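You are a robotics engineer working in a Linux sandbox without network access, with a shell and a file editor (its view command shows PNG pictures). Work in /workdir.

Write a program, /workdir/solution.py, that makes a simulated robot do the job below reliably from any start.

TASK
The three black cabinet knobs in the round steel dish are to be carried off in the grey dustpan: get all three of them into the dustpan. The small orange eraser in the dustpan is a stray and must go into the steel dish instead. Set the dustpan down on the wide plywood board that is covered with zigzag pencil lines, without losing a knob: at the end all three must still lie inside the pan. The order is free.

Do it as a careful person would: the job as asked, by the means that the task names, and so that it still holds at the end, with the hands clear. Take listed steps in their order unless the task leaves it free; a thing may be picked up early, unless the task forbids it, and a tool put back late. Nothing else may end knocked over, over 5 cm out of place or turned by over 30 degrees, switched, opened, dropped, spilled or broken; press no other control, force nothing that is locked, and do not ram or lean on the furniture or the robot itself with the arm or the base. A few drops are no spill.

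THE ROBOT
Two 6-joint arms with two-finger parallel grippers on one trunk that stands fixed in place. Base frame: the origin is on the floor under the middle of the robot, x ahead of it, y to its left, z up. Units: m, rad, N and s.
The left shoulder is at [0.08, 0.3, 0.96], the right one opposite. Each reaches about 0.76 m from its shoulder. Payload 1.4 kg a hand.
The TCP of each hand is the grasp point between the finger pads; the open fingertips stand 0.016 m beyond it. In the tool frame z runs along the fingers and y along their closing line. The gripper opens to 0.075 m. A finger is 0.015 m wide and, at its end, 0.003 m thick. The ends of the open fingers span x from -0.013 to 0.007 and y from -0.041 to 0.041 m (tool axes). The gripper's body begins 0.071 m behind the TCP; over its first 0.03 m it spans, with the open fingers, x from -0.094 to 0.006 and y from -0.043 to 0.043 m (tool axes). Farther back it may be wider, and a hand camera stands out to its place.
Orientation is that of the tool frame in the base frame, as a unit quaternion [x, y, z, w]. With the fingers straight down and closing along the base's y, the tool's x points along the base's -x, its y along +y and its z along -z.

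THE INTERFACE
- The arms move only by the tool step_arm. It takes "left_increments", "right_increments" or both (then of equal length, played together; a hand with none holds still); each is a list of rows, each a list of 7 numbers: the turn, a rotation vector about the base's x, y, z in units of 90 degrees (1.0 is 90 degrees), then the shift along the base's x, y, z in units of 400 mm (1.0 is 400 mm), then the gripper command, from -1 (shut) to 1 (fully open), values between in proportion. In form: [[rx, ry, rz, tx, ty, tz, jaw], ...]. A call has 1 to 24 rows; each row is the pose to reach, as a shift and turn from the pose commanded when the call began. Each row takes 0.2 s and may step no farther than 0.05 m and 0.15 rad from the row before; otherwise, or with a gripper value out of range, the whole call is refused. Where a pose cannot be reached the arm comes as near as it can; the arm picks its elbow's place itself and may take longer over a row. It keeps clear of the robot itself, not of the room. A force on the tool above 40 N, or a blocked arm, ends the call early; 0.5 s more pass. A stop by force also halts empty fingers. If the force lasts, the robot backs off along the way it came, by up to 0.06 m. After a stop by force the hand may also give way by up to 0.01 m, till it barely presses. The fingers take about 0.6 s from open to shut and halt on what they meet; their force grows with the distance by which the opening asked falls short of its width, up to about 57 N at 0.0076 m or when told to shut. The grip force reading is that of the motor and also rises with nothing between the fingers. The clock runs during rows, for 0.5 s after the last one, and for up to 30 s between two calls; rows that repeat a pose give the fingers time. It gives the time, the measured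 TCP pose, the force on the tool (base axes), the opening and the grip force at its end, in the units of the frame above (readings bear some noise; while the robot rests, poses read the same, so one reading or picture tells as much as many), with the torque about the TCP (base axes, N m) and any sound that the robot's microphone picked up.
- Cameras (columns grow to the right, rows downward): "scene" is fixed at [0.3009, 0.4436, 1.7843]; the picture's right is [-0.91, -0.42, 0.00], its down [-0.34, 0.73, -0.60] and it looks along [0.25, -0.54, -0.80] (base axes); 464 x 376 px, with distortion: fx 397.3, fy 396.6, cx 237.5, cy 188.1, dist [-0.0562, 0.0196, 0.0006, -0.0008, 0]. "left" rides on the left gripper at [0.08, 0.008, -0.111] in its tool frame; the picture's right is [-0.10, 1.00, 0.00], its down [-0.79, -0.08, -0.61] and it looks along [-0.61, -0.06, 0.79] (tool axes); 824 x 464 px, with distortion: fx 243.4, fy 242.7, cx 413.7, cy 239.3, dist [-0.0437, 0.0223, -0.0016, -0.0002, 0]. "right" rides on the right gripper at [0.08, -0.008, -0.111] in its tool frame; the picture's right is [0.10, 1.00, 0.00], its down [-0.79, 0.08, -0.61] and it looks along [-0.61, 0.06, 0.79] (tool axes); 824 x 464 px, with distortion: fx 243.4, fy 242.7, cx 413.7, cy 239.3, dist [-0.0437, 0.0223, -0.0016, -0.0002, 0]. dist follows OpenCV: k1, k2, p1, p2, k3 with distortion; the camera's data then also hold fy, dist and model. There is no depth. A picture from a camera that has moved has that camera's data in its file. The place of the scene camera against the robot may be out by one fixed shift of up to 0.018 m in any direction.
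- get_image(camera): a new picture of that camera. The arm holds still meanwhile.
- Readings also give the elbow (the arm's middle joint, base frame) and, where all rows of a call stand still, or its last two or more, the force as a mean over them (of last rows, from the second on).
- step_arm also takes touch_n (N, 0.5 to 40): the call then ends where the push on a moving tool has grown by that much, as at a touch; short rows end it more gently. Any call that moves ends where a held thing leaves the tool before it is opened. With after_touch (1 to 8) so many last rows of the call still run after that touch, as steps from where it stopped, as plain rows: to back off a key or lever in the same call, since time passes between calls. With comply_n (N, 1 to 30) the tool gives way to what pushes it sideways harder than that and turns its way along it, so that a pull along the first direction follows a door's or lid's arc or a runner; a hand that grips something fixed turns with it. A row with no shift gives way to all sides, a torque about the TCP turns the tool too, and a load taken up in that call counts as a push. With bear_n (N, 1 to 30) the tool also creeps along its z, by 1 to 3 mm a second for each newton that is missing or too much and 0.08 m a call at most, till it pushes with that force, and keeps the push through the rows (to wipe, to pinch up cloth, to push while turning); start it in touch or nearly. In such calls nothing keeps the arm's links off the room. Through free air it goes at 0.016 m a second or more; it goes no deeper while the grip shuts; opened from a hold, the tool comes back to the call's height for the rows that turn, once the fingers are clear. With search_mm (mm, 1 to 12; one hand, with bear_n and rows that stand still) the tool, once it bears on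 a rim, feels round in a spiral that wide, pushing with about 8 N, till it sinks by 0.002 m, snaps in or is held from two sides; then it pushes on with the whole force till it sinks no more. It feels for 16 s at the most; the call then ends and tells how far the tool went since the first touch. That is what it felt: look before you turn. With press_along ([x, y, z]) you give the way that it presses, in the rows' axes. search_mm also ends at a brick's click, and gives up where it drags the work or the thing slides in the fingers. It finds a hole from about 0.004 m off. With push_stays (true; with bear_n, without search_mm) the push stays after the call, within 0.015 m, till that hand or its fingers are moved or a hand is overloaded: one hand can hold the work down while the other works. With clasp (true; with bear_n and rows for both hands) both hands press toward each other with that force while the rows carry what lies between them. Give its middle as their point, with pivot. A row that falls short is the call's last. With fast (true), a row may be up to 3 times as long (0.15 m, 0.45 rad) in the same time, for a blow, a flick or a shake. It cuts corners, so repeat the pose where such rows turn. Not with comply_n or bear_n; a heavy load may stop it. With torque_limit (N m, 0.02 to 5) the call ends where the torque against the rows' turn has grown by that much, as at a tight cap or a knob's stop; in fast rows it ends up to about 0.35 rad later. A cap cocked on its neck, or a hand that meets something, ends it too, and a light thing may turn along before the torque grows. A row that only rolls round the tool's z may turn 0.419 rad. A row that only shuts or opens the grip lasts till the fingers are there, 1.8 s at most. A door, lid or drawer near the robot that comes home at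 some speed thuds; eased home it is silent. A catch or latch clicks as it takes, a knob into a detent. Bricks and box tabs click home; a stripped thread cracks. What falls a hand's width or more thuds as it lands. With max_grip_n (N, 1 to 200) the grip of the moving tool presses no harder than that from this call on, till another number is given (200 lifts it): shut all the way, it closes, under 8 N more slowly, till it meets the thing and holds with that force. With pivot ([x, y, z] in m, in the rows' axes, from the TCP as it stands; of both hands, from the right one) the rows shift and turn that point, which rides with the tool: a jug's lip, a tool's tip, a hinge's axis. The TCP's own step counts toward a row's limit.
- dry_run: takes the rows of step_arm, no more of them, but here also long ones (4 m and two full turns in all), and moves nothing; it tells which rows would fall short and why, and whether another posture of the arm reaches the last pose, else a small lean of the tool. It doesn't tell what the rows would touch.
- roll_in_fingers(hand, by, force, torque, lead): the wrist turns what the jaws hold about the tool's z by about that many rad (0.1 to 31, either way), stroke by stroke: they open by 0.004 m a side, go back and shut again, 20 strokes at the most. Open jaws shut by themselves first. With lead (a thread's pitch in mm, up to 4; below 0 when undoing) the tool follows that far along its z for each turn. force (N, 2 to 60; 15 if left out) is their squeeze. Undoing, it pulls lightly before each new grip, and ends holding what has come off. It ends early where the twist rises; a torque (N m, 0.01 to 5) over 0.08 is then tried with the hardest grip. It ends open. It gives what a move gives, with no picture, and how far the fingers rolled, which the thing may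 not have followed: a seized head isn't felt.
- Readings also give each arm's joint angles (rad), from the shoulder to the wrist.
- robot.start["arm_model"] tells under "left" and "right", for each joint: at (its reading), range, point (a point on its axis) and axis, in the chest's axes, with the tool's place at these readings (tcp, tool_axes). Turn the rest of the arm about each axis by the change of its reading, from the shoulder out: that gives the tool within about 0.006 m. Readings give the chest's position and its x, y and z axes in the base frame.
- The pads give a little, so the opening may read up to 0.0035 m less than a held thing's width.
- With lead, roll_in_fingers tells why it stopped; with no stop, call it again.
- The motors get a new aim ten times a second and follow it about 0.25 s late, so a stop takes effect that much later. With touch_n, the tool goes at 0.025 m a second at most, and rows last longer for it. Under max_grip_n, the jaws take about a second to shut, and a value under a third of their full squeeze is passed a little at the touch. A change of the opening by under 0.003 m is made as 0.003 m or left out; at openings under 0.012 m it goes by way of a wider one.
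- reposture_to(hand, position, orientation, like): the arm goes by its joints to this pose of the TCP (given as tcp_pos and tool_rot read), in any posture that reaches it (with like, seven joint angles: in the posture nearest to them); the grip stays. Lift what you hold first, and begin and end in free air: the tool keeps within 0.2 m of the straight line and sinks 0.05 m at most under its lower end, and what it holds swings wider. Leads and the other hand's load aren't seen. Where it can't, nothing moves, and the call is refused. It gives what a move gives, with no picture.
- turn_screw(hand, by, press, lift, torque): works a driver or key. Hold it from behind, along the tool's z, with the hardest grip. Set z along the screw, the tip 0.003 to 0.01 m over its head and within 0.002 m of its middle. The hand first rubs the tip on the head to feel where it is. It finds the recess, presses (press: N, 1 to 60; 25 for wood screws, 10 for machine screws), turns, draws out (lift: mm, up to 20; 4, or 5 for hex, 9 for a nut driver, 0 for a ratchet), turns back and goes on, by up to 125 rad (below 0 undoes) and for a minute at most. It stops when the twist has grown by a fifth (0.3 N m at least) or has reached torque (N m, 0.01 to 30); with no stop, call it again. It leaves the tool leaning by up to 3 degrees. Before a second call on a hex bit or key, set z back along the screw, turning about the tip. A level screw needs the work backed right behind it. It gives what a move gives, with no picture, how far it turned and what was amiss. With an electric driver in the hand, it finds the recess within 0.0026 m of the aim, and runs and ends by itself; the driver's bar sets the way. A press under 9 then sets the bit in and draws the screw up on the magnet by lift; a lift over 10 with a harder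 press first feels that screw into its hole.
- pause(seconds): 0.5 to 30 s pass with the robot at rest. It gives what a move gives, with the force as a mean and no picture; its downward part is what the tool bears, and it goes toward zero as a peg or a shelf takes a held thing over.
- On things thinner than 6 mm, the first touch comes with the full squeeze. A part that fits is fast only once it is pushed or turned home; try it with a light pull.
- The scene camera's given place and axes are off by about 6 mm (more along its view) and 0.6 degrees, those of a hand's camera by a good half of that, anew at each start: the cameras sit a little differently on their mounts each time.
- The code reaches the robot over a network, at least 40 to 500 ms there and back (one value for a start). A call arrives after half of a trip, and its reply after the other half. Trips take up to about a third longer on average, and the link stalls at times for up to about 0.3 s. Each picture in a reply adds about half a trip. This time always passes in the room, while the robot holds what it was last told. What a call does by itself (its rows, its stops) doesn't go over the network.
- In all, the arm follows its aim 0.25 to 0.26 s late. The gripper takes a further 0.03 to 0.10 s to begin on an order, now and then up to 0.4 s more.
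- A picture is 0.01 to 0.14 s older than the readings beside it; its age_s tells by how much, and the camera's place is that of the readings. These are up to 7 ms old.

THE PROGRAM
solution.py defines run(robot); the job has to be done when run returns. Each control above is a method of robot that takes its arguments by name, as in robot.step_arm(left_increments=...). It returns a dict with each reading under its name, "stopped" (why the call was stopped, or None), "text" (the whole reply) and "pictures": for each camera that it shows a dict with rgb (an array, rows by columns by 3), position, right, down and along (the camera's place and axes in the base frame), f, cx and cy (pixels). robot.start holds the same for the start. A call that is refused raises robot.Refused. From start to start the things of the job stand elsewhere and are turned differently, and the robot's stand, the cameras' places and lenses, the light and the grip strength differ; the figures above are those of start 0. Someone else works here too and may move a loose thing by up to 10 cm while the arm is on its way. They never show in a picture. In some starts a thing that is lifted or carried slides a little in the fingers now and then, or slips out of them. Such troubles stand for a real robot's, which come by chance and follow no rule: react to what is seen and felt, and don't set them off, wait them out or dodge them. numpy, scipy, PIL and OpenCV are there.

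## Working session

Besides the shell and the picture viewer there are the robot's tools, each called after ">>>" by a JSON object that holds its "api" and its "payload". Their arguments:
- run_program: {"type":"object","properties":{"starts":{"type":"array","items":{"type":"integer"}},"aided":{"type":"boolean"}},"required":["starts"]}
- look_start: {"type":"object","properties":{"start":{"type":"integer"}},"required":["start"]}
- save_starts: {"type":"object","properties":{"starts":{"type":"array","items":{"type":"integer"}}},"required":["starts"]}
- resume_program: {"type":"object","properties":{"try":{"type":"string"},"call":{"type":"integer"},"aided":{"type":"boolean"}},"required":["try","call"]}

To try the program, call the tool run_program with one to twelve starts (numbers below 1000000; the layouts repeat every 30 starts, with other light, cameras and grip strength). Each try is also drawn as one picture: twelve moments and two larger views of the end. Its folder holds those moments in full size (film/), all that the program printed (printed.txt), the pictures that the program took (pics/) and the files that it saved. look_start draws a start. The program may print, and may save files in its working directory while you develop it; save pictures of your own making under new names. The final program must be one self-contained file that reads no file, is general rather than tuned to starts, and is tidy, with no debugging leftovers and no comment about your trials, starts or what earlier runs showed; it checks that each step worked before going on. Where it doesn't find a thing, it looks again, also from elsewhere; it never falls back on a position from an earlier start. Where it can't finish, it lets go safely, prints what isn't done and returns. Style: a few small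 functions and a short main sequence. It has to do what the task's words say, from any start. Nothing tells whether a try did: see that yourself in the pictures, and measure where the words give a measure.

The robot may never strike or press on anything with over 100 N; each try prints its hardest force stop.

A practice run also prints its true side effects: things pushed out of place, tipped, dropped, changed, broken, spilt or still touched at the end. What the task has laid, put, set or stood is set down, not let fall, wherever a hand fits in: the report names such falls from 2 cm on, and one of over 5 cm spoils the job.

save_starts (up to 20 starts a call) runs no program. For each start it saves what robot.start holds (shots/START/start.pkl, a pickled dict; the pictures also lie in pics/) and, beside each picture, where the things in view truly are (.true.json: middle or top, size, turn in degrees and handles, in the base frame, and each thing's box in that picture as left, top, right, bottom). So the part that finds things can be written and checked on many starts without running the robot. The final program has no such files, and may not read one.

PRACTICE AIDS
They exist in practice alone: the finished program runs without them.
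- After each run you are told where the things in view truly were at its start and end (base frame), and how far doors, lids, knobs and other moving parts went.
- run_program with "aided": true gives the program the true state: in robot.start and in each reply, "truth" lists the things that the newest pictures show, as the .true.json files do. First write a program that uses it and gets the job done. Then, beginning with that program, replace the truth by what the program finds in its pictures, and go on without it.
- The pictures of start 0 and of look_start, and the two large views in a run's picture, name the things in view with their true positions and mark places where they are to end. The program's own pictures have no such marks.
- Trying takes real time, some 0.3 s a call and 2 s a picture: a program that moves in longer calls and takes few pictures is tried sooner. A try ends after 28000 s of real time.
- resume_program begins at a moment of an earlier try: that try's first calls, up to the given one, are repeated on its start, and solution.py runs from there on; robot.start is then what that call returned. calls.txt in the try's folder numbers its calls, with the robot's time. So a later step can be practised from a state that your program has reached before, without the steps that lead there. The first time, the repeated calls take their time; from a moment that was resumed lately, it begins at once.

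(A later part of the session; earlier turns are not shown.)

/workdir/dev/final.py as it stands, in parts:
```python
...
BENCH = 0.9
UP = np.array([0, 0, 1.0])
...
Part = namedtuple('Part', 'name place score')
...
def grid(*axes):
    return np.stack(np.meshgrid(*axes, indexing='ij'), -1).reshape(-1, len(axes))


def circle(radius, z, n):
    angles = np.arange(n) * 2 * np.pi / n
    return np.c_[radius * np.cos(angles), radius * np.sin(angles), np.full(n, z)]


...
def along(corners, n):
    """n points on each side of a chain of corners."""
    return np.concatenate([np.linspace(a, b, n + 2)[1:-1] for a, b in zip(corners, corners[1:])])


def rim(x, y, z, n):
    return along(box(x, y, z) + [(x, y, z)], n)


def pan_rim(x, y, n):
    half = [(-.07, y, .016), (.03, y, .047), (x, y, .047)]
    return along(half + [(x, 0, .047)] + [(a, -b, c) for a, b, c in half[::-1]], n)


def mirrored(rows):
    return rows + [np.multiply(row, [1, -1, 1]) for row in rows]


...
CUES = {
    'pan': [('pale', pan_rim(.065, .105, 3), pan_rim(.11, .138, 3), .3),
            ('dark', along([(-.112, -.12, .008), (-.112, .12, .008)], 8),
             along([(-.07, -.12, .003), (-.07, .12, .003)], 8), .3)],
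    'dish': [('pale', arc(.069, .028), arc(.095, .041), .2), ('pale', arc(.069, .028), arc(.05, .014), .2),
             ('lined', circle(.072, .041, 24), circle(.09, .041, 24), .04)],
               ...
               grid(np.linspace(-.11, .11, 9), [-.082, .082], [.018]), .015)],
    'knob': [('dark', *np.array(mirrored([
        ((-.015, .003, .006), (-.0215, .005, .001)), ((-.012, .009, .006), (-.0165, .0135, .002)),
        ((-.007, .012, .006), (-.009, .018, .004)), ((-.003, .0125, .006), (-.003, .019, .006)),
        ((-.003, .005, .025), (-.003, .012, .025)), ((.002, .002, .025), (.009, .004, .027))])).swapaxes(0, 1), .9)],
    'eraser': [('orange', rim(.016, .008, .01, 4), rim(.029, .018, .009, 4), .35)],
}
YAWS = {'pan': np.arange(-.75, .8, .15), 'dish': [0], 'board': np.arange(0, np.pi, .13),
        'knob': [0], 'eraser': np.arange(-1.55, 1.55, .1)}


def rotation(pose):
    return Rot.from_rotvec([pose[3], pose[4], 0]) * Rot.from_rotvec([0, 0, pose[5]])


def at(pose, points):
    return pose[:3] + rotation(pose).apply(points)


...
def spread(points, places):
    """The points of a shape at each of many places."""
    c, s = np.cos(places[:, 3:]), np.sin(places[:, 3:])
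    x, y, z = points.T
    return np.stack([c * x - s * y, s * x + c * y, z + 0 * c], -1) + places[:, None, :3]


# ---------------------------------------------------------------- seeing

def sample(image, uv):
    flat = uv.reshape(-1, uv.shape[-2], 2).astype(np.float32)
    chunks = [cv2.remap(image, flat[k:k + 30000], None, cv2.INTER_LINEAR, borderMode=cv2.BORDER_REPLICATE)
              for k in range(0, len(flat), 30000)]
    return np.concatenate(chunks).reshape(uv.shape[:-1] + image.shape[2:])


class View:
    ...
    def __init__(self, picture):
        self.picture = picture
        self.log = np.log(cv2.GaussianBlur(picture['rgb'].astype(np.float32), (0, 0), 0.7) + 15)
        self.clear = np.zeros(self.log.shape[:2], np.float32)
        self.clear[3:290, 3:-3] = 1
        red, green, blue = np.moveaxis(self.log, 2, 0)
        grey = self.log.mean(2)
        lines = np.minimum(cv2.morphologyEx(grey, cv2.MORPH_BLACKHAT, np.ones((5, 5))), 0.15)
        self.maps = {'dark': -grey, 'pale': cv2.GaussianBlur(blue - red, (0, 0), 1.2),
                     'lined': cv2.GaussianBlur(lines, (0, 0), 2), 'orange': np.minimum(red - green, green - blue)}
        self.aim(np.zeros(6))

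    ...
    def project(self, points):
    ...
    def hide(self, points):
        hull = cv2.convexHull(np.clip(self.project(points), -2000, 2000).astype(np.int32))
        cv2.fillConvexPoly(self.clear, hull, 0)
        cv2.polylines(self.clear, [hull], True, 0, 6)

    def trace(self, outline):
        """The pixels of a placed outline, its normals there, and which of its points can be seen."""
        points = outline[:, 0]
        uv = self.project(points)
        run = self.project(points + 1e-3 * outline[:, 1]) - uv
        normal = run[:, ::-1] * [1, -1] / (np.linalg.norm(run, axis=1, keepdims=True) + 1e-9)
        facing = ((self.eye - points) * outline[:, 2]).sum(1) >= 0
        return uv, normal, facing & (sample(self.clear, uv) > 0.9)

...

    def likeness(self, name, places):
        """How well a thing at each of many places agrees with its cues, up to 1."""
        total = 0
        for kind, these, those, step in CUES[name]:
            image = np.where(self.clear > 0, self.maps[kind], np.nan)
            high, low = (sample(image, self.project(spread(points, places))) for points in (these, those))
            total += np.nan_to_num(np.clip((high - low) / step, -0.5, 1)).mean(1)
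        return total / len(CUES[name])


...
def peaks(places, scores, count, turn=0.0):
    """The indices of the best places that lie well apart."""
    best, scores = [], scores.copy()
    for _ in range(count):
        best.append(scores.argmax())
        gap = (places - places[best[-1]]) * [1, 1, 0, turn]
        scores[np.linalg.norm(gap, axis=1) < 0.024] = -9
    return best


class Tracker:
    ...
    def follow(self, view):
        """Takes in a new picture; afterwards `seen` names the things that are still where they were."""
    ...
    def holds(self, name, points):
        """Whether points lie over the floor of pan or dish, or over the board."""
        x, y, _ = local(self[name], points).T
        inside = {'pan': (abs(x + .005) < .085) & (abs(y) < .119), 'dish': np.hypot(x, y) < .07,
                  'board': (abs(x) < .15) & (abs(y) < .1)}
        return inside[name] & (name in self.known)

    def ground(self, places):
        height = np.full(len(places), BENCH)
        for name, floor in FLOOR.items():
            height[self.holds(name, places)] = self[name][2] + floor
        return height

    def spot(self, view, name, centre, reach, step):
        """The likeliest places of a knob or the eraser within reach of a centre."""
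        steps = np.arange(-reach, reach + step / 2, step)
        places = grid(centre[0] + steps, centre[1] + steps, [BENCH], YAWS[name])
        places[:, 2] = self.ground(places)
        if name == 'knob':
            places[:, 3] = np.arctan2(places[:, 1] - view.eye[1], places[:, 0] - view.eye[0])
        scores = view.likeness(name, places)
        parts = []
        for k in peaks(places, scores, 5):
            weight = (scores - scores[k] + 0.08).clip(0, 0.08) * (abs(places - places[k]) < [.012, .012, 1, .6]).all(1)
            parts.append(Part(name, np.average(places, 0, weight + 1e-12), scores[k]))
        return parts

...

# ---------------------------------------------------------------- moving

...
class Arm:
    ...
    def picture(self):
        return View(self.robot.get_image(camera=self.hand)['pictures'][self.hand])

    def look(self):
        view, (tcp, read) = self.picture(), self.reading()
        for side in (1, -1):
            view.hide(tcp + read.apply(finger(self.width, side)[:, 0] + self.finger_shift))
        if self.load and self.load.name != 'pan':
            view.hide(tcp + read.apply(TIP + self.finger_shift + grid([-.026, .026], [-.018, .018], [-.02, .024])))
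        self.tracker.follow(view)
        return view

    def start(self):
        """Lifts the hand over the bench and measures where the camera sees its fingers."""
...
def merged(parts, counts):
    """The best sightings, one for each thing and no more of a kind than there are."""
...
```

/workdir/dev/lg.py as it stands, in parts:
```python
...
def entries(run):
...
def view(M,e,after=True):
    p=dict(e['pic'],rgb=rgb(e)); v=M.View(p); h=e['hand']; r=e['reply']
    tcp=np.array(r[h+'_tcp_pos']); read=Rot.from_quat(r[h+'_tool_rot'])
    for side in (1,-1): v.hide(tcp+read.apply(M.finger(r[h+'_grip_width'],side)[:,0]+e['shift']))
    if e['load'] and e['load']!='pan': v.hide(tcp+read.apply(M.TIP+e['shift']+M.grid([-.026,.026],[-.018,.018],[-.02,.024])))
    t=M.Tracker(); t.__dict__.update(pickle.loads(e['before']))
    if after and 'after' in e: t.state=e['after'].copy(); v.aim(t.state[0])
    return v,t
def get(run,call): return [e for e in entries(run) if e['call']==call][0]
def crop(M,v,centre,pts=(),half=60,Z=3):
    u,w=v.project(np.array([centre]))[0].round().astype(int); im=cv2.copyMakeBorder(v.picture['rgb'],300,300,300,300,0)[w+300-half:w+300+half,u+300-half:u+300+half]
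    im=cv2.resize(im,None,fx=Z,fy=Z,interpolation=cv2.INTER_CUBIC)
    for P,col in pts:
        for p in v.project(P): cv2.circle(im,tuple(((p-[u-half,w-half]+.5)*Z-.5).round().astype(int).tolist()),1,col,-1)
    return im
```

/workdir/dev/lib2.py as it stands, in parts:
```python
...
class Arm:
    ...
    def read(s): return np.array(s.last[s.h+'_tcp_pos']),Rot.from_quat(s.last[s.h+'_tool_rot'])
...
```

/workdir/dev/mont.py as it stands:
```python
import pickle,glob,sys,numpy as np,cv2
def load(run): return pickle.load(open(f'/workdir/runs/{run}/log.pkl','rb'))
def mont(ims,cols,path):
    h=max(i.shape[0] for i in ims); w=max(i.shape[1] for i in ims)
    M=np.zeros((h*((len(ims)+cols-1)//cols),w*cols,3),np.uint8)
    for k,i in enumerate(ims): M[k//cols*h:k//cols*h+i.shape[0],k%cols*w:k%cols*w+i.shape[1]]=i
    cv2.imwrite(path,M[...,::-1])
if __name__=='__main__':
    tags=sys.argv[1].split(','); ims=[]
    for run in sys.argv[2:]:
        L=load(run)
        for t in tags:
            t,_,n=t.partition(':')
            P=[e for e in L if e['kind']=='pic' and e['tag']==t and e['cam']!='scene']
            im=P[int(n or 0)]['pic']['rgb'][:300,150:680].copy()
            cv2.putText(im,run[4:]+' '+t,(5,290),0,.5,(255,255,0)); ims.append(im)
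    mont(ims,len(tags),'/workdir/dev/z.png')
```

View /workdir/dev/z.png

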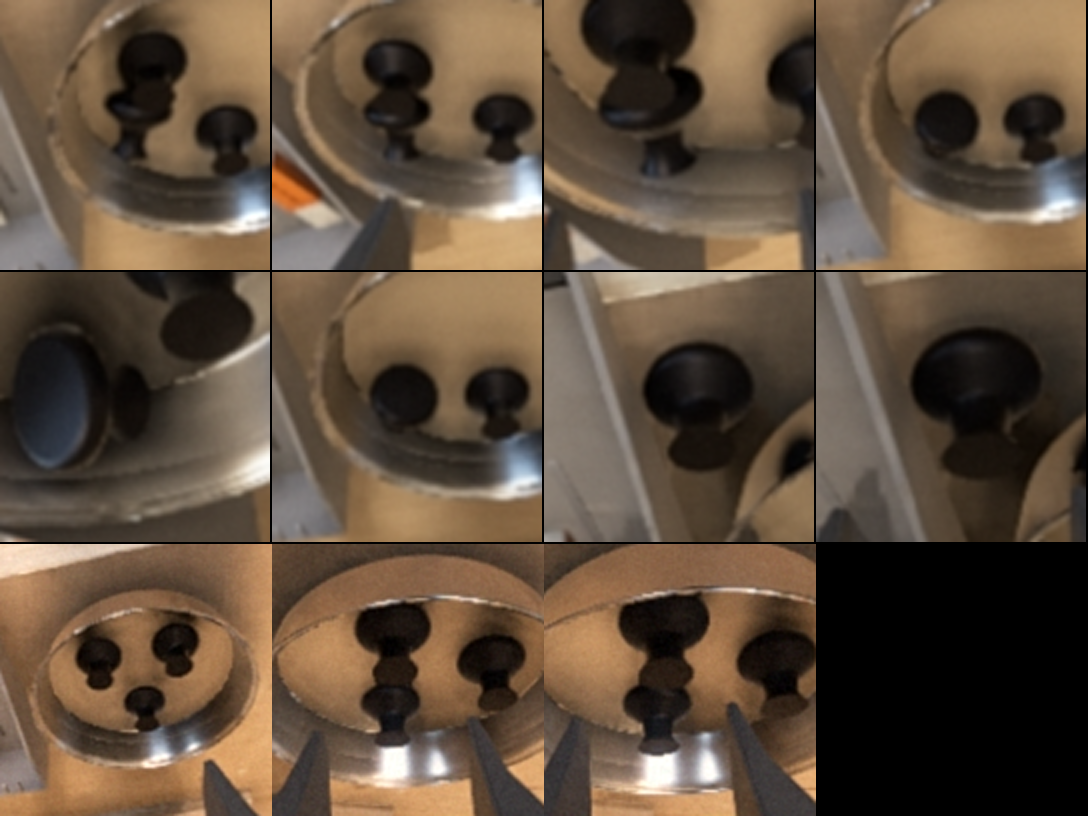

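```bash
cd /workdir; python - <<'EOF'
import re
s=open('dev/final.py').read()
def rep(a,b,n=1):
    global s
    assert s.count(a)==n,(a,s.count(a))
    s=s.replace(a,b)
# --- cues
rep("""    'knob': [('dark', *np.array(mirrored([
        ((-.015, .003, .006), (-.0215, .005, .001)), ((-.012, .009, .006), (-.0165, .0135, .002)),
        ((-.007, .012, .006), (-.009, .018, .004)), ((-.003, .0125, .006), (-.003, .019, .006)),
        ((-.003, .005, .025), (-.003, .012, .025)), ((.002, .002, .025), (.009, .004, .027))])).swapaxes(0, 1), .9)],
""","""    'knob': [('dark', circle(.006, .0125, 12), circle(.025, .01, 12), .9)],
""")
rep("""YAWS = {'pan': np.arange(-.75, .8, .15), 'dish': [0], 'board': np.arange(0, np.pi, .13),
        'knob': [0], 'eraser': np.arange(-1.55, 1.55, .1)}
""","""YAWS = {'pan': np.arange(-.75, .8, .15), 'dish': [0], 'board': np.arange(0, np.pi, .13),
        'knob': [0], 'eraser': np.arange(-1.55, 1.55, .1)}
# A knob's head and flange: offset from its middle along its axis, radius, half thickness.
KNOB = [(-.007, .0155, .0055), (.0115, .009, .0012)]
# (yaw, tilt) of a part's axis; a knob may stand, lean, lie on its side or stand on its flange.
POSTURES = {'knob': np.r_[[(0, 0), (0, np.pi)], grid(np.arange(12) * np.pi / 6, [1.05, 1.88])],
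            'eraser': grid(YAWS['eraser'], [0])}
WALLS = {'pan': [(np.r_[[(-.094, .12, .016)], pan_rim(.081, .12, 10), [(-.094, -.12, .016)],
                        along([(-.094, -.12, .016), (-.094, .12, .016)], 12)], [1, 1, 0])],
         'dish': [(circle(.0735, .041, 40), [.82, .82, 0])]}
""")
rep("""    c, s = np.cos(places[:, 3:]), np.sin(places[:, 3:])
    x, y, z = points.T
    return np.stack([c * x - s * y, s * x + c * y, z + 0 * c], -1) + places[:, None, :3]
""","""    c, s = np.cos(places[:, 3:4]), np.sin(places[:, 3:4])
    x, y, z = points.T
    return np.stack([c * x - s * y, s * x + c * y, z + 0 * c], -1) + places[:, None, :3]


def unit(vectors):
    return vectors / (np.linalg.norm(vectors, axis=-1, keepdims=True) + 1e-12)


def knob_silhouette(places, eye):
    \"\"\"For a knob at each of many places, pairs of points just inside and outside its silhouette.\"\"\"
    yaw, tilt = places[:, 3, None], places[:, 4, None]
    axis = np.stack([np.cos(yaw) * np.sin(tilt), np.sin(yaw) * np.sin(tilt), np.cos(tilt)], -1)
    middle = places[:, None, :3] + 0.0125 * UP
    across = unit(np.cross(axis, middle - eye))
    upward = unit(np.cross(middle - eye, across))
    edges, normals = [], []
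    for (offset, radius, half), angles in zip(KNOB, (np.linspace(1, 5.28, 14), np.linspace(-1.7, 1.7, 8))):
        normal = np.cos(angles)[:, None] * upward + np.sin(angles)[:, None] * across
        bulge = radius ** 2 * normal + (half ** 2 - radius ** 2) * (normal * axis).sum(2, keepdims=True) * axis
        edges.append(middle + offset * axis + bulge / np.sqrt((normal * bulge).sum(2, keepdims=True)))
        normals.append(normal)
    edges, normals = np.concatenate(edges, 1), np.concatenate(normals, 1)
    return edges - 0.0022 * normals, edges + 0.0028 * normals
""")
rep("""        self.clear[3:290, 3:-3] = 1
""","""        self.clear[3:290, 3:-3] = 1
        self.range = np.full_like(self.clear, 9)
""")
rep("""    def trace(self, outline):""","""    def distance(self, points):
        return np.linalg.norm((points - self.eye)[..., :2], axis=-1)

    def screen(self, panels):
        \"\"\"Notes for each pixel how far the camera sees before an upright panel blocks it.\"\"\"
        self.range[:] = 9
        for panel in sorted(panels, key=lambda panel: -self.distance(panel[0])):
            corners = self.project(panel).round().astype(np.int32)
            if abs(corners).max() < 1500:
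                cv2.fillConvexPoly(self.range, corners, self.distance(panel[0]))
                cv2.polylines(self.range, [corners], True, self.distance(panel[0]), 2)

    def trace(self, outline):""")
rep('''    def likeness(self, name, places):
        """How well a thing at each of many places agrees with its cues, up to 1."""
        total = 0
        for kind, these, those, step in CUES[name]:
            image = np.where(self.clear > 0, self.maps[kind], np.nan)
            high, low = (sample(image, self.project(spread(points, places))) for points in (these, those))
            total += np.nan_to_num(np.clip((high - low) / step, -0.5, 1)).mean(1)
        return total / len(CUES[name])
''','''    def votes(self, kind, these, those, step):
        """For rows of point pairs, how far a map is higher by the step at the first points, up to 1."""
        layers = np.dstack([self.maps[kind], self.clear, self.range])
        high, low = (sample(layers, self.project(points)) for points in (these, those))
        seen = (np.minimum(high, low)[..., 1] > 0.9) & (np.minimum(high, low)[..., 2] > self.distance(these) - 0.004)
        votes = np.clip((high - low)[..., 0] / step, -0.5, 1)
        return (votes * seen).sum(1) / (seen + 0.3 * ~seen).sum(1)

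    def likeness(self, name, places):
        """How well a thing at each of many places agrees with its cues."""
        return np.mean([self.votes(kind, spread(these, places), spread(those, places), step)
                        for kind, these, those, step in CUES[name]], 0)
''')
rep("""        gap = (places - places[best[-1]]) * [1, 1, 0, turn]""","""        gap = (places - places[best[-1]])[:, :4] * [1, 1, 0, turn]""")
a=s.index("    def spot(self, view"); b=s.index("# ---------------------------------------------------------------- moving")
s=s[:a]+'''    def walls(self):
        """The walls of pan and dish as narrow panels."""
        for name in self.known & set(WALLS):
            for top, shrink in WALLS[name]:
                top, foot = at(self[name], top), at(self[name], top * shrink)
                yield from np.stack([top, np.roll(top, 1, 0), np.roll(foot, 1, 0), foot], 1)

    def places(self, centre, reach, step, postures):
        """Places on the ground within reach of a centre, in each of the postures."""
        steps = np.arange(-reach, reach + step / 2, step)
        spots = grid(centre[0] + steps, centre[1] + steps, [BENCH])
        spots[:, 2] = self.ground(spots)
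        return np.c_[np.repeat(spots, len(postures), 0), np.tile(postures, (len(spots), 1))]

    def refind(self, view, part):
        """A part's exact place, or None if it is no longer about where it was."""
        places = self.places(part.place, 0.015, 0.0015, POSTURES[part.name])
        if part.name == 'knob':
            scores = view.votes('dark', *knob_silhouette(places, view.eye), 0.8) - 0.1 * (places[:, 4] > 0)
        else:
            scores = view.likeness(part.name, places)
        k = scores.argmax()
        weight = (scores - scores[k] + 0.08).clip(0) * (abs(places - places[k]) < [.008, .008, .002, .6, .1]).all(1)
        new = Part(part.name, np.average(places, 0, weight), scores[k])
        return new if new.score > 0.5 and np.hypot(*(new.place - part.place)[:2]) < 0.013 else None

    def parts(self, view, name):
        """All knobs, or erasers, that the picture shows; outside pan and dish they must be more distinct."""
        places = self.places((0.62, view.eye[1]), 0.3, 0.004 if name == 'knob' else 0.008, grid(YAWS[name], [0]))
        scores = view.likeness(name, places)
        found = [self.refind(view, Part(name, places[k], 0)) for k in peaks(places, scores, 8) if scores[k] > 0.45]
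        return [part for part in found if part and
                (part.score > 0.65 or self.holds('pan', part.place) or self.holds('dish', part.place))]


'''+s[b:]
rep("""        self.tracker.follow(view)
        return view
""","""        self.tracker.follow(view)
        view.screen(self.tracker.walls())
        return view
""")
open('dev/final.py','w').write(s)
EOF
cat > dev/t22.py <<'EOF'
# knob/eraser detection offline on logged looks. usage: t22.py runs...
from lg import *
import final as M, sys, time
def true_rel(e,t,name):
    "true part positions moved into the tracker's frame (by the nearest container)"
    out=[]
    for k in e['T'].get(name,[]):
        c=np.array(k['centre']); best=None
        for n in ('dish','pan'):
            if n not in t.known or n not in e['T']: continue
            q=e['T'][n][0]; p=np.array(q['centre'])
            if n=='pan': a=np.radians(q['yaw']-180); p=p-.038*np.array([np.cos(a),np.sin(a),0])
            d=np.hypot(*(c-p)[:2])-(.07 if n=='dish' else .125)
            if best is None or d<best[0]: best=(d,c+np.r_[(t[n][:3]-p)[:2],0])
        if best: out.append((best[1],k['tilt']))
    return out
def cases(runs):
    for run in runs:
        for e in entries(run):
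            if 'after' not in e or not e['cur']: continue
            if e['tag'].startswith(('survey','pick/approach')): yield e
if __name__=='__main__':
    S=[];R=[]
    for e in cases(sys.argv[1:]):
        v,t=view(M,e)
        if e['tag'].startswith('survey'): t.known|={'pan','dish'} if e['hand']=='left' else {'pan'}
        if not t['pan'][0]: continue
        v.screen(t.walls()); tr=true_rel(e,t,'knob')
        if e['tag'].startswith('survey'):
            t0=time.time(); P=M.merged(t.parts(v,'knob'),{'knob':9}); dt=time.time()-t0; used=set()
            for c,tilt in tr:
                m=[p for p in P if np.hypot(*(p.place[:2]-c[:2]))<.014]
                if m: used.add(id(m[0])); S.append([*(m[0].place[:2]-c[:2])*1e3,m[0].score]); 
                if m and (m[0].score<.7 or (tilt>20)!=(m[0].place[4]>.3)): print(' low',e['run'],e['call'],c.round(3),tilt,m[0].place.round(3),round(float(m[0].score),2))
                if not m and not e['load']: print(' MISS',e['run'],e['call'],e['hand'],c.round(3),tilt)
            for p in P:
                if id(p) not in used: print(' FALSE',e['run'],e['call'],p.place.round(3),round(float(p.score),2))
        else:
            tcp=np.array(e['reply'][e['hand']+'_tcp_pos']); c,tilt=min(tr,key=lambda q:np.hypot(*(q[0]-tcp)[:2]))
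            if np.hypot(*(c-tcp)[:2])>.045: continue
            p=t.refind(v,M.Part('knob',np.r_[c[:2]+.002,.9,0,0],1))
            if p: R.append([*(p.place[:2]-c[:2])*1e3,p.score])
            if not p or p.score<.65 or (tilt>20)!=(p.place[4]>.3): print(' refind',e['run'],e['call'],c.round(3),tilt,p and (p.place.round(3),round(float(p.score),2)))
    for A in (S,R): A=np.array(A); print(len(A),A.mean(0).round(2),A.std(0).round(2),A.min(0).round(2),A.max(0).round(2))
    print('dt',dt)
EOF
cd dev; export OMP_NUM_THREADS=1 OPENBLAS_NUM_THREADS=1; (python t22.py 008_start3 008_start5 008_start2 > o1.txt 2>&1 &  python t22.py 008_start17 008_start4 008_start11 > o2.txt 2>&1; wait); cat o1.txt o2.txt | cut -c1-150 | awk 'NR<=70'
```

```text
 refind 008_start3 12 [0.596 0.31  0.926] 0 None
 refind 008_start3 20 [0.596 0.309 0.926] 0 None
 refind 008_start3 22 [0.596 0.309 0.926] 0 None
 MISS 008_start3 35 left [0.646 0.283 0.926] 0
 MISS 008_start3 64 left [0.608 0.075 0.916] 0
 MISS 008_start3 68 left [0.608 0.076 0.916] 0
 MISS 008_start3 108 left [0.607 0.075 0.916] 0
 MISS 008_start3 121 left [0.607 0.075 0.916] 0
 MISS 008_start3 136 left [0.607 0.075 0.916] 0
 refind 008_start5 12 [0.591 0.309 0.926] 0 None
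 refind 008_start5 14 [0.591 0.309 0.926] 0 None
 MISS 008_start5 61 left [0.594 0.097 0.916] 0
 MISS 008_start5 141 left [0.594 0.098 0.916] 0
 MISS 008_start5 149 left [0.594 0.098 0.916] 0
 MISS 008_start2 36 left [0.589 0.055 0.916] 0
 MISS 008_start2 127 right [ 0.564 -0.011  0.916] 0
 MISS 008_start2 127 right [0.589 0.041 0.916] 0
 MISS 008_start2 127 right [0.545 0.023 0.916] 0
98 [-0.61  1.    0.92] [1.36 1.89 0.06] [-3.83 -3.01  0.79] [3.58 3.94 1.  ]
49 [-0.3   2.15  0.81] [1.97 1.14 0.06] [-5.82 -1.25  0.65] [3.18 3.96 1.  ]
dt 0.4806985855102539
 refind 008_start17 12 [0.538 0.263 0.926] 0 None
 refind 008_start17 14 [0.537 0.262 0.926] 0 (array([0.531, 0.264, 0.914, 3.142, 1.88 ]), 0.7)
 MISS 008_start17 24 left [0.558 0.199 0.932] 61
 low 008_start17 26 [0.558 0.197 0.932] 61 [0.562 0.197 0.914 5.76  1.05 ] 0.59
 MISS 008_start17 28 left [0.559 0.196 0.932] 61
 low 008_start17 28 [0.538 0.21  0.926] 0 [0.535 0.213 0.914 0.    0.   ] 0.68
 refind 008_start17 32 [0.536 0.21  0.926] 0 None
 low 008_start17 55 [0.574 0.192 0.926] 108 [0.574 0.194 0.914 0.    0.   ] 0.77
 low 008_start17 59 [0.575 0.191 0.926] 108 [0.574 0.194 0.914 0.    0.   ] 0.79
 low 008_start17 93 [0.575 0.189 0.926] 108 [0.572 0.19  0.914 0.    0.   ] 0.84
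 refind 008_start17 95 [0.575 0.189 0.926] 108 None
 low 008_start17 97 [0.575 0.188 0.926] 108 [0.573 0.192 0.914 0.    0.   ] 0.85
 refind 008_start17 99 [0.575 0.189 0.926] 108 None
 refind 008_start17 101 [0.573 0.188 0.926] 108 None
 refind 008_start17 103 [0.573 0.188 0.926] 108 None
 low 008_start17 106 [0.573 0.188 0.926] 108 [0.57  0.19  0.914 0.    0.   ] 0.86
 refind 008_start17 108 [0.573 0.189 0.926] 108 None
 low 008_start17 110 [0.573 0.188 0.926] 108 [0.571 0.191 0.914 0.    0.   ] 0.83
 refind 008_start17 112 [0.573 0.188 0.926] 108 None
 low 008_start17 114 [0.573 0.188 0.926] 108 [0.571 0.191 0.914 0.    0.   ] 0.85
 refind 008_start17 116 [0.573 0.188 0.926] 108 None
 low 008_start17 118 [0.573 0.188 0.926] 108 [0.57  0.191 0.914 0.    0.   ] 0.82
 refind 008_start17 120 [0.573 0.188 0.926] 108 (array([0.565, 0.193, 0.914, 0.665, 1.88 ]), 0.59)
 refind 008_start17 122 [0.572 0.188 0.926] 108 None
 low 008_start17 223 [ 0.595 -0.374  0.934] 108 [ 0.597 -0.377  0.92   0.     0.   ] 0.66
 low 008_start17 223 [ 0.574 -0.369  0.934] 0 [ 0.571 -0.367  0.92   3.142  1.88 ] 0.72
 MISS 008_start17 225 right [ 0.596 -0.374  0.934] 108
 MISS 008_start17 227 right [ 0.596 -0.374  0.934] 108
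 MISS 008_start17 227 right [ 0.575 -0.369  0.934] 0
 MISS 008_start17 229 right [ 0.596 -0.374  0.934] 108
 MISS 008_start4 35 left [0.599 0.044 0.916] 0
 MISS 008_start11 107 left [ 0.521 -0.06   0.917] 0
 MISS 008_start11 136 left [ 0.521 -0.061  0.917] 0
93 [-1.16  0.9   0.92] [1.12 1.48 0.08] [-3.85 -2.95  0.59] [3.33 3.97 1.  ]
21 [-2.47  1.88  0.79] [2.41 1.91 0.09] [-8.99 -0.48  0.59] [0.89 7.57 0.94]
dt 0.5727698802947998
```

```bash
cd /workdir/dev; export OMP_NUM_THREADS=1 OPENBLAS_NUM_THREADS=1; cat > t23.py <<'EOF'
from t22 import *
ims=[]
for spec in sys.argv[1:]:
    run,call,x,y=spec.split(':'); e=get(run,int(call)); v,t=view(M,e); t.known|={'pan'}; v.screen(t.walls())
    c=np.array([float(x),float(y)])
    pl=t.places(c,.015,.0015,M.POSTURES['knob']); sc=v.votes('dark',*M.knob_silhouette(pl,v.eye),.8)-.1*(pl[:,4]>0); k=sc.argmax()
    p0=t.places(c,0,.001,np.array([[0,0]])); 
    rough=t.places(c,.012,.004,np.array([[0,0]])); rs=v.likeness('knob',rough)
    print(spec,pl[k].round(3),sc[k].round(2),'at true',v.votes('dark',*M.knob_silhouette(p0,v.eye),.8).round(2),'rough',rs.max().round(2),rough[rs.argmax()][:2].round(3))
    a,b=M.knob_silhouette(pl[k][None],v.eye)
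    im=v.picture['rgb']; hid=(v.range<v.distance(pl[k,:3])-.004)|(v.clear<1); im[hid]=im[hid]*.7+np.array([0,0,70])
    ims.append(crop(M,v,pl[k,:3]+[0,0,.012],[(a[0],(0,255,0)),(b[0],(255,0,0))],half=45,Z=3))
mont(ims,4,'/workdir/dev/z.png')
EOF
python t23.py 008_start3:12:.596:.31 008_start3:22:.596:.309 008_start3:35:.646:.283 008_start3:64:.608:.075 008_start2:127:.564:-.011 008_start17:14:.537:.262 008_start17:32:.536:.21 008_start17:95:.575:.189 008_start17:101:.573:.188 008_start17:225:.596:-.374 008_start11:107:.521:-.06 008_start17:120:.573:.188
```

```text
008_start3:12:.596:.31 [0.586 0.324 0.914 0.    1.05 ] 0.67 at true [0.26] rough 0.86 [0.596 0.314]
008_start3:22:.596:.309 [0.584 0.324 0.914 2.094 1.05 ] 0.66 at true [0.24] rough 0.87 [0.596 0.313]
008_start3:35:.646:.283 [0.646 0.286 0.914 0.    0.   ] 0.83 at true [0.51] rough 0.86 [0.638 0.287]
008_start3:64:.608:.075 [0.608 0.075 0.903 0.    0.   ] 0.98 at true [0.98] rough 0.96 [0.604 0.079]
008_start2:127:.564:-.011 [ 0.565 -0.011  0.903  0.     0.   ] 0.75 at true [0.7] rough 0.91 [ 0.564 -0.023]
008_start17:14:.537:.262 [0.533 0.264 0.914 3.142 1.88 ] 0.69 at true [0.62] rough 0.86 [0.533 0.266]
008_start17:32:.536:.21 [0.532 0.217 0.914 0.    0.   ] 0.62 at true [0.58] rough 0.96 [0.528 0.218]
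008_start17:95:.575:.189 [0.59  0.178 0.914 3.665 1.05 ] 0.49 at true [0.23] rough 0.83 [0.583 0.201]
008_start17:101:.573:.188 [0.573 0.19  0.914 0.524 1.88 ] 0.47 at true [0.32] rough 0.73 [0.585 0.184]
008_start17:225:.596:-.374 [ 0.581 -0.37   0.92   0.     0.   ] 0.61 at true [0.54] rough 0.75 [ 0.584 -0.37 ]
008_start11:107:.521:-.06 [ 0.52  -0.057  0.903  0.     0.   ] 0.98 at true [0.91] rough 0.94 [ 0.521 -0.048]
008_start17:120:.573:.188 [0.566 0.192 0.914 0.524 1.88 ] 0.6 at true [0.15] rough 0.64 [0.565 0.2  ]
```

View /workdir/dev/z.png

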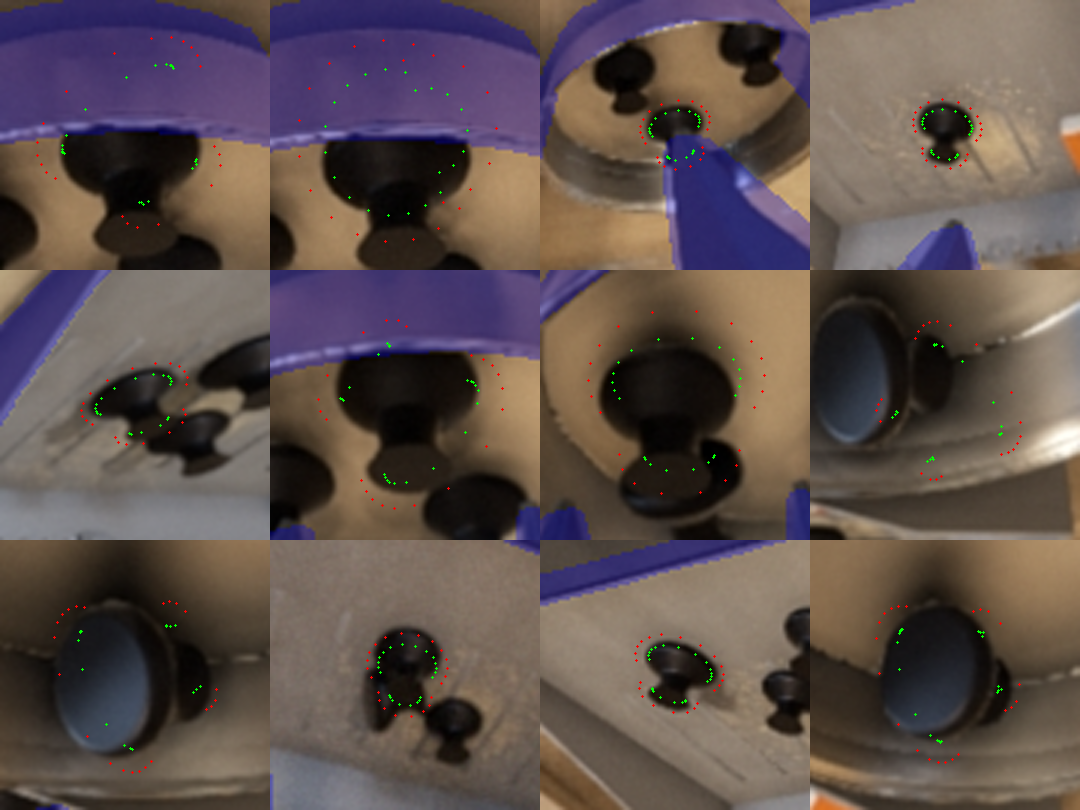

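```bash
cd /workdir; python - <<'EOF'
s=open('dev/final.py').read()
def rep(a,b,n=1):
    global s
    assert s.count(a)==n,(a,s.count(a))
    s=s.replace(a,b)
def between(a,b,new):
    global s
    i=s.index(a); j=s.index(b,i); s=s[:i]+new+s[j:]
between("    'knob': [('dark', circle(.006","WALLS = ","""    'knob': [('dark', circle(.005, .0125, 8), circle(.025, .01, 8), .8)],
    'eraser': [('orange', circle(.003, .012, 8), circle(.035, .01, 8), .35)],
}
YAWS = {'pan': np.arange(-.75, .8, .15), 'dish': [0], 'board': np.arange(0, np.pi, .13)}
# (yaw, tilt) of a part; a knob may stand, stand on its flange, lean or lie on its side.
POSTURES = {'knob': np.r_[[(0, 0), (0, np.pi)], grid(np.arange(12) * np.pi / 6, [1.05, 1.88])],
            'eraser': grid(np.arange(-1.55, 1.55, .1), [0])}
# A knob's head, stem and flange as ellipsoids: offset along its axis, radius, half length.
KNOB = np.array([(-.007, .0155, .0055), (.003, .0058, .009), (.0115, .009, .0012)])
P = dict(inner=.002, outer=.0025, step=.7, prior=.1, hid=.3)
""")
between("def knob_silhouette","# ---------------------------------------------------------------- seeing",'''def knob_silhouette(places, eye):
    """For a knob at each of many places, pairs of points inside and outside its silhouette, and which count."""
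    yaw, tilt = places[:, 3], places[:, 4]
    axis = np.c_[np.cos(yaw) * np.sin(tilt), np.sin(yaw) * np.sin(tilt), np.cos(tilt)]
    middle = places[:, :3] + 0.0125 * UP
    across = unit(np.cross(axis, middle - eye))
    plane = np.stack([across, unit(np.cross(middle - eye, across))], 1)
    shown = (axis * plane[:, 1]).sum(1, keepdims=True)
    offset, radius, half = KNOB.T
    centres = np.stack([0 * offset * shown, offset * shown], -1)
    sizes = np.stack([radius + 0 * shown, np.sqrt(radius ** 2 + (half ** 2 - radius ** 2) * shown ** 2)], -1)
    piece = np.repeat([0, 1, 2], [18, 2, 10])
    ring = np.r_[circle(1, 0, 18), circle(1, 0, 2), circle(1, 0, 10)][:, :2]
    edge, normal = centres[:, piece] + ring * sizes[:, piece], unit(ring / sizes[:, piece])
    inside, outside = edge - P['inner'] * normal, edge + P['outer'] * normal
    free = np.linalg.norm((outside[:, :, None] - centres[:, None]) / (sizes[:, None] + 0.0015), axis=3).min(2) > 1
    return middle[:, None] + inside @ plane, middle[:, None] + outside @ plane, free


def eraser_sleeve(places, eye):
    """The same for the eraser's orange sleeve."""
    return spread(rim(.016, .008, .01, 4), places), spread(rim(.029, .018, .009, 4), places), True


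''')
rep("'dark': -grey,","'dark': -red,")
between("    def votes(self","    def likeness",'''    def votes(self, kind, step, these, those, valid=True):
        """For rows of point pairs, how far a map is higher by the step at the first points, up to 1."""
        layers = np.dstack([self.maps[kind], self.clear, self.range])
        high, low = (sample(layers, self.project(points)) for points in (these, those))
        _, clear, reach = np.moveaxis(np.minimum(high, low), 2, 0)
        seen = valid & (clear > 0.9) & (reach > self.distance(these) - 0.004)
        votes = np.clip((high - low)[..., 0] / step, -0.5, 1)
        return (votes * seen).sum(1) / (seen + P['hid'] * (valid & ~seen)).sum(1)

''')
rep("self.votes(kind, spread(these, places), spread(those, places), step)","self.votes(kind, step, spread(these, places), spread(those, places))")
between("    def places(self, centre","# ---------------------------------------------------------------- moving",'''    def places(self, view, name, centre, reach):
        """Places within reach of a centre where a spot of a part's colour shows, in every posture."""
        steps = np.arange(-reach, reach, 0.002)
        spots = grid(centre[0] + steps, centre[1] + steps, [BENCH], [0])
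        spots[:, 2] = self.ground(spots)
        spots = spots[np.argsort(-view.likeness(name, spots))[:1200 if reach > .05 else 200], :3]
        return np.c_[np.repeat(spots, len(POSTURES[name]), 0), np.tile(POSTURES[name], (len(spots), 1))]

    def parts(self, view, name, centre, reach):
        """The knobs, or erasers, that the picture shows; each one found hides what lies behind it."""
        places, found = self.places(view, name, centre, reach), []
        kind, step = ('dark', P['step']) if name == 'knob' else ('orange', .35)
        pairs = (knob_silhouette if name == 'knob' else eraser_sleeve)(places, view.eye)
        for _ in range(4):
            scores = view.votes(kind, step, *pairs) - P['prior'] * (places[:, 4] > 0)
            k = scores.argmax()
            if scores[k] < 0.45:
                break
            near = (abs(places - places[k]) < [.008, .008, .002, .6, .1]).all(1)
            found.append(Part(name, np.average(places, 0, near * (scores - scores[k] + 0.08).clip(0)), scores[k]))
            view.hide(pairs[0][k])
        return found

    def refind(self, view, part):
        """A part's exact place, or None if it is no longer about where it was."""
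        found = self.parts(view, part.name, part.place, 0.02)
        return next((new for new in found if np.hypot(*(new.place - part.place)[:2]) < 0.014), None)


''')
open('dev/final.py','w').write(s)
t=open('dev/t22.py').read()
t=t.replace("P=M.merged(t.parts(v,'knob'),{'knob':9})","P=t.parts(v,'knob',(.62,v.eye[1]),.3)")
open('dev/t22.py','w').write(t)
EOF
cd dev; export OMP_NUM_THREADS=1 OPENBLAS_NUM_THREADS=1; (python t22.py 008_start3 008_start5 008_start2 > o1.txt 2>&1 &  python t22.py 008_start17 008_start4 008_start11 > o2.txt 2>&1; wait); cat o1.txt o2.txt | cut -c1-150 | sed 's/008_start//;s/  */ /g' | awk 'NR<=80'
```

```text
 FALSE 3 8 [0.468 0.43 0.9 0. 1.88 ] 0.49
 refind 3 10 [0.596 0.312 0.926] 0 None
 refind 3 12 [0.596 0.31 0.926] 0 None
 refind 3 18 [0.596 0.31 0.926] 0 None
 refind 3 20 [0.596 0.309 0.926] 0 None
 refind 3 22 [0.596 0.309 0.926] 0 None
 FALSE 3 64 [0.476 0.417 0.9 0. 1.88 ] 0.47
 refind 3 74 [0.59 0.318 0.926] 0 (array([0.592, 0.32 , 0.914, 5.76 , 1.05 ]), 0.68)
 FALSE 3 108 [0.477 0.462 0.9 0. 0. ] 0.45
 FALSE 3 132 [0.476 0.463 0.9 0. 0. ] 0.45
 refind 5 10 [0.592 0.31 0.926] 0 None
 refind 5 12 [0.591 0.309 0.926] 0 None
 refind 5 14 [0.591 0.309 0.926] 0 None
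 refind 5 43 [0.591 0.261 0.926] 0 None
 FALSE 5 88 [0.468 0.424 0.9 1.4 1.88 ] 0.5
 FALSE 5 118 [0.468 0.431 0.9 5.236 1.05 ] 0.47
 FALSE 5 149 [0.468 0.431 0.9 0. 1.88 ] 0.47
 refind 2 12 [0.544 0.218 0.926] 0 None
 MISS 2 127 right [ 0.564 -0.011 0.916] 0
 MISS 2 127 right [0.589 0.041 0.916] 0
 MISS 2 127 right [0.545 0.023 0.916] 0
108 [-1.19 0.99 0.92] [1.36 1.66 0.06] [-4.82 -2.56 0.78] [2.45 3.94 1. ]
44 [-1.16 2.01 0.79] [2.01 1.15 0.06] [-8.48 -1.55 0.68] [2.22 3.72 0.95]
dt 0.7578108310699463
 refind 17 12 [0.538 0.263 0.926] 0 (array([0.535, 0.263, 0.914, 0. , 0. ]), 0.63)
 low 17 24 [0.558 0.199 0.932] 61 [0.563 0.199 0.914 5.76 1.05 ] 0.69
 FALSE 17 26 [ 0.451 -0.112 0.9 0. 0. ] 0.58
 low 17 28 [0.559 0.196 0.932] 61 [0.562 0.194 0.914 5.76 1.05 ] 0.61
 refind 17 32 [0.536 0.21 0.926] 0 (array([0.533, 0.215, 0.914, 0. , 0. ]), 0.64)
 low 17 55 [0.574 0.192 0.926] 108 [0.574 0.194 0.914 0. 0. ] 0.78
 low 17 59 [0.575 0.191 0.926] 108 [0.574 0.195 0.914 0. 0. ] 0.81
 FALSE 17 59 [0.439 0.412 0.9 0. 0. ] 0.53
 low 17 93 [0.575 0.189 0.926] 108 [0.573 0.19 0.914 0. 0. ] 0.85
 refind 17 95 [0.575 0.189 0.926] 108 (array([0.57 , 0.201, 0.914, 1.79 , 1.88 ]), 0.45)
 low 17 97 [0.575 0.188 0.926] 108 [0.573 0.192 0.914 0. 0. ] 0.83
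 FALSE 17 97 [0.436 0.423 0.9 0. 0. ] 0.53
 refind 17 99 [0.575 0.189 0.926] 108 (array([0.567, 0.197, 0.914, 1.522, 1.05 ]), 0.54)
 refind 17 101 [0.573 0.188 0.926] 108 None
 refind 17 103 [0.573 0.188 0.926] 108 None
 low 17 106 [0.573 0.188 0.926] 108 [0.57 0.19 0.914 0. 0. ] 0.88
 FALSE 17 106 [0.435 0.417 0.9 0. 0. ] 0.48
 refind 17 108 [0.573 0.189 0.926] 108 (array([0.566, 0.194, 0.914, 1.316, 1.05 ]), 0.54)
 low 17 110 [0.573 0.188 0.926] 108 [0.571 0.191 0.914 0. 0. ] 0.85
 FALSE 17 110 [0.44 0.416 0.9 0. 0. ] 0.52
 refind 17 112 [0.573 0.188 0.926] 108 (array([0.565, 0.196, 0.914, 1.552, 1.05 ]), 0.49)
 low 17 114 [0.573 0.188 0.926] 108 [0.572 0.191 0.914 0. 0. ] 0.85
 FALSE 17 114 [0.438 0.417 0.9 0. 0. ] 0.51
 refind 17 116 [0.573 0.188 0.926] 108 (array([0.565, 0.195, 0.914, 1.479, 1.05 ]), 0.52)
 low 17 118 [0.573 0.188 0.926] 108 [0.571 0.19 0.914 0. 0. ] 0.84
 FALSE 17 118 [0.44 0.414 0.9 0. 0. ] 0.52
 refind 17 122 [0.572 0.188 0.926] 108 (array([0.565, 0.193, 0.914, 1.571, 1.05 ]), 0.57)
 FALSE 17 182 [ 0.434 -0.393 0.9 0. 0. ] 0.46
 low 17 223 [ 0.595 -0.374 0.934] 108 [ 0.593 -0.377 0.92 0. 0. ] 0.66
 FALSE 17 223 [ 0.438 -0.307 0.9 0. 0. ] 0.46
 low 17 225 [ 0.596 -0.374 0.934] 108 [ 0.595 -0.376 0.92 1.52 1.88 ] 0.58
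 FALSE 17 225 [ 0.439 -0.558 0.9 0. 0. ] 0.47
 low 17 227 [ 0.596 -0.374 0.934] 108 [ 0.596 -0.381 0.92 0. 0. ] 0.63
 low 17 227 [ 0.575 -0.369 0.934] 0 [ 0.573 -0.369 0.92 0. 0. ] 0.59
 FALSE 17 227 [ 0.442 -0.121 0.9 0. 0. ] 0.52
 low 17 229 [ 0.596 -0.374 0.934] 108 [ 0.593 -0.376 0.92 1.517 1.88 ] 0.55
 FALSE 4 8 [0.444 0.417 0.9 0. 0. ] 0.47
 refind 4 12 [0.546 0.214 0.926] 0 None
 FALSE 4 35 [0.44 0.411 0.9 0. 0. ] 0.46
 FALSE 11 8 [0.432 0.408 0.9 0. 0. ] 0.48
 FALSE 11 22 [0.44 0.391 0.9 0. 0. ] 0.47
 FALSE 11 48 [0.44 0.393 0.9 0. 0. ] 0.5
 refind 11 52 [0.544 0.163 0.926] 0 (array([0.54 , 0.162, 0.914, 0. , 0. ]), 0.62)
 FALSE 11 107 [0.444 0.398 0.9 0. 0. ] 0.46
102 [-1.47 0.96 0.9 ] [1.41 1.62 0.11] [-5.45 -6.85 0.55] [4.8 4.25 1. ]
28 [-3.84 3.12 0.72] [2.46 3.02 0.13] [-9.22 -1.55 0.45] [-0.31 12.15 0.94]
dt 0.8615586757659912
```

```bash
cd /workdir/dev; export OMP_NUM_THREADS=1 OPENBLAS_NUM_THREADS=1; cat > t23.py <<'EOF'
from t22 import *
ims=[]
for spec in sys.argv[1:]:
    run,call,x,y=spec.split(':'); e=get(run,int(call)); v,t=view(M,e); t.known|={'pan'}; v.screen(t.walls())
    c=np.array([float(x),float(y)])
    st=np.arange(-.02,.02,.002); sp=M.grid(c[0]+st,c[1]+st,[.9],[0]); sp[:,2]=t.ground(sp); PS=M.POSTURES['knob']
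    pl=np.c_[np.repeat(sp[:,:3],len(PS),0),np.tile(PS,(len(sp),1))]
    sc=v.votes('dark',M.P['step'],*M.knob_silhouette(pl,v.eye))-.1*(pl[:,4]>0); k=sc.argmax(); k0=np.where(pl[:,4]==0,sc,-9).argmax()
    rs=v.likeness('knob',sp)
    print(spec,pl[k].round(3),sc[k].round(2),'upright',pl[k0,:2].round(3),sc[k0].round(2),'rough',rs[k//len(PS)].round(2),'rank',(rs>rs[k//len(PS)]).sum())
    a,b,f=M.knob_silhouette(pl[k][None],v.eye)
    im=v.picture['rgb']; hid=(v.range<v.distance(pl[k,:3])-.004)|(v.clear<1); im[hid]=im[hid]*.7+np.array([0,0,70])
    ims.append(crop(M,v,pl[k,:3]+[0,0,.012],[(a[f],(0,255,0)),(b[f],(255,0,0))],half=45,Z=3))
mont(ims,4,'/workdir/dev/z.png')
EOF
python t23.py 008_start3:10:.596:.31 008_start3:22:.596:.309 008_start3:74:.59:.318 008_start5:43:.591:.261 008_start2:12:.544:.218 008_start17:12:.537:.262 008_start17:32:.536:.21 008_start17:95:.575:.189 008_start17:101:.573:.188 008_start17:112:.573:.188 008_start11:52:.544:.163 008_start17:122:.573:.188
```

```text
008_start3:10:.596:.31 [0.586 0.322 0.914 5.76  1.88 ] 0.72 upright [0.594 0.316] 0.67 rough 0.6 rank 83
008_start3:22:.596:.309 [0.584 0.319 0.914 5.236 1.88 ] 0.67 upright [0.596 0.313] 0.65 rough 0.5 rank 90
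008_start3:74:.59:.318 [0.592 0.32  0.914 5.76  1.05 ] 0.68 upright [0.592 0.32 ] 0.68 rough 0.82 rank 7
008_start5:43:.591:.261 [0.575 0.257 0.914 0.    0.   ] 0.68 upright [0.575 0.257] 0.68 rough 0.77 rank 43
008_start2:12:.544:.218 [0.532 0.206 0.914 0.524 1.88 ] 0.64 upright [0.542 0.216] 0.62 rough 0.36 rank 163
008_start17:12:.537:.262 [0.523 0.272 0.914 5.236 1.88 ] 0.64 upright [0.535 0.262] 0.62 rough 0.33 rank 163
008_start17:32:.536:.21 [0.532 0.214 0.914 0.    0.   ] 0.65 upright [0.532 0.214] 0.65 rough 0.98 rank 8
008_start17:95:.575:.189 [0.569 0.199 0.914 2.094 1.88 ] 0.46 upright [0.571 0.189] 0.4 rough 0.65 rank 87
008_start17:101:.573:.188 [0.567 0.198 0.914 2.094 1.88 ] 0.44 upright [0.581 0.192] 0.37 rough 0.44 rank 143
008_start17:112:.573:.188 [0.565 0.198 0.914 1.571 1.05 ] 0.5 upright [0.565 0.19 ] 0.42 rough 0.49 rank 134
008_start11:52:.544:.163 [0.528 0.155 0.914 0.    0.   ] 0.7 upright [0.528 0.155] 0.7 rough 0.82 rank 44
008_start17:122:.573:.188 [0.565 0.192 0.914 1.571 1.05 ] 0.58 upright [0.563 0.192] 0.41 rough 0.24 rank 177
```

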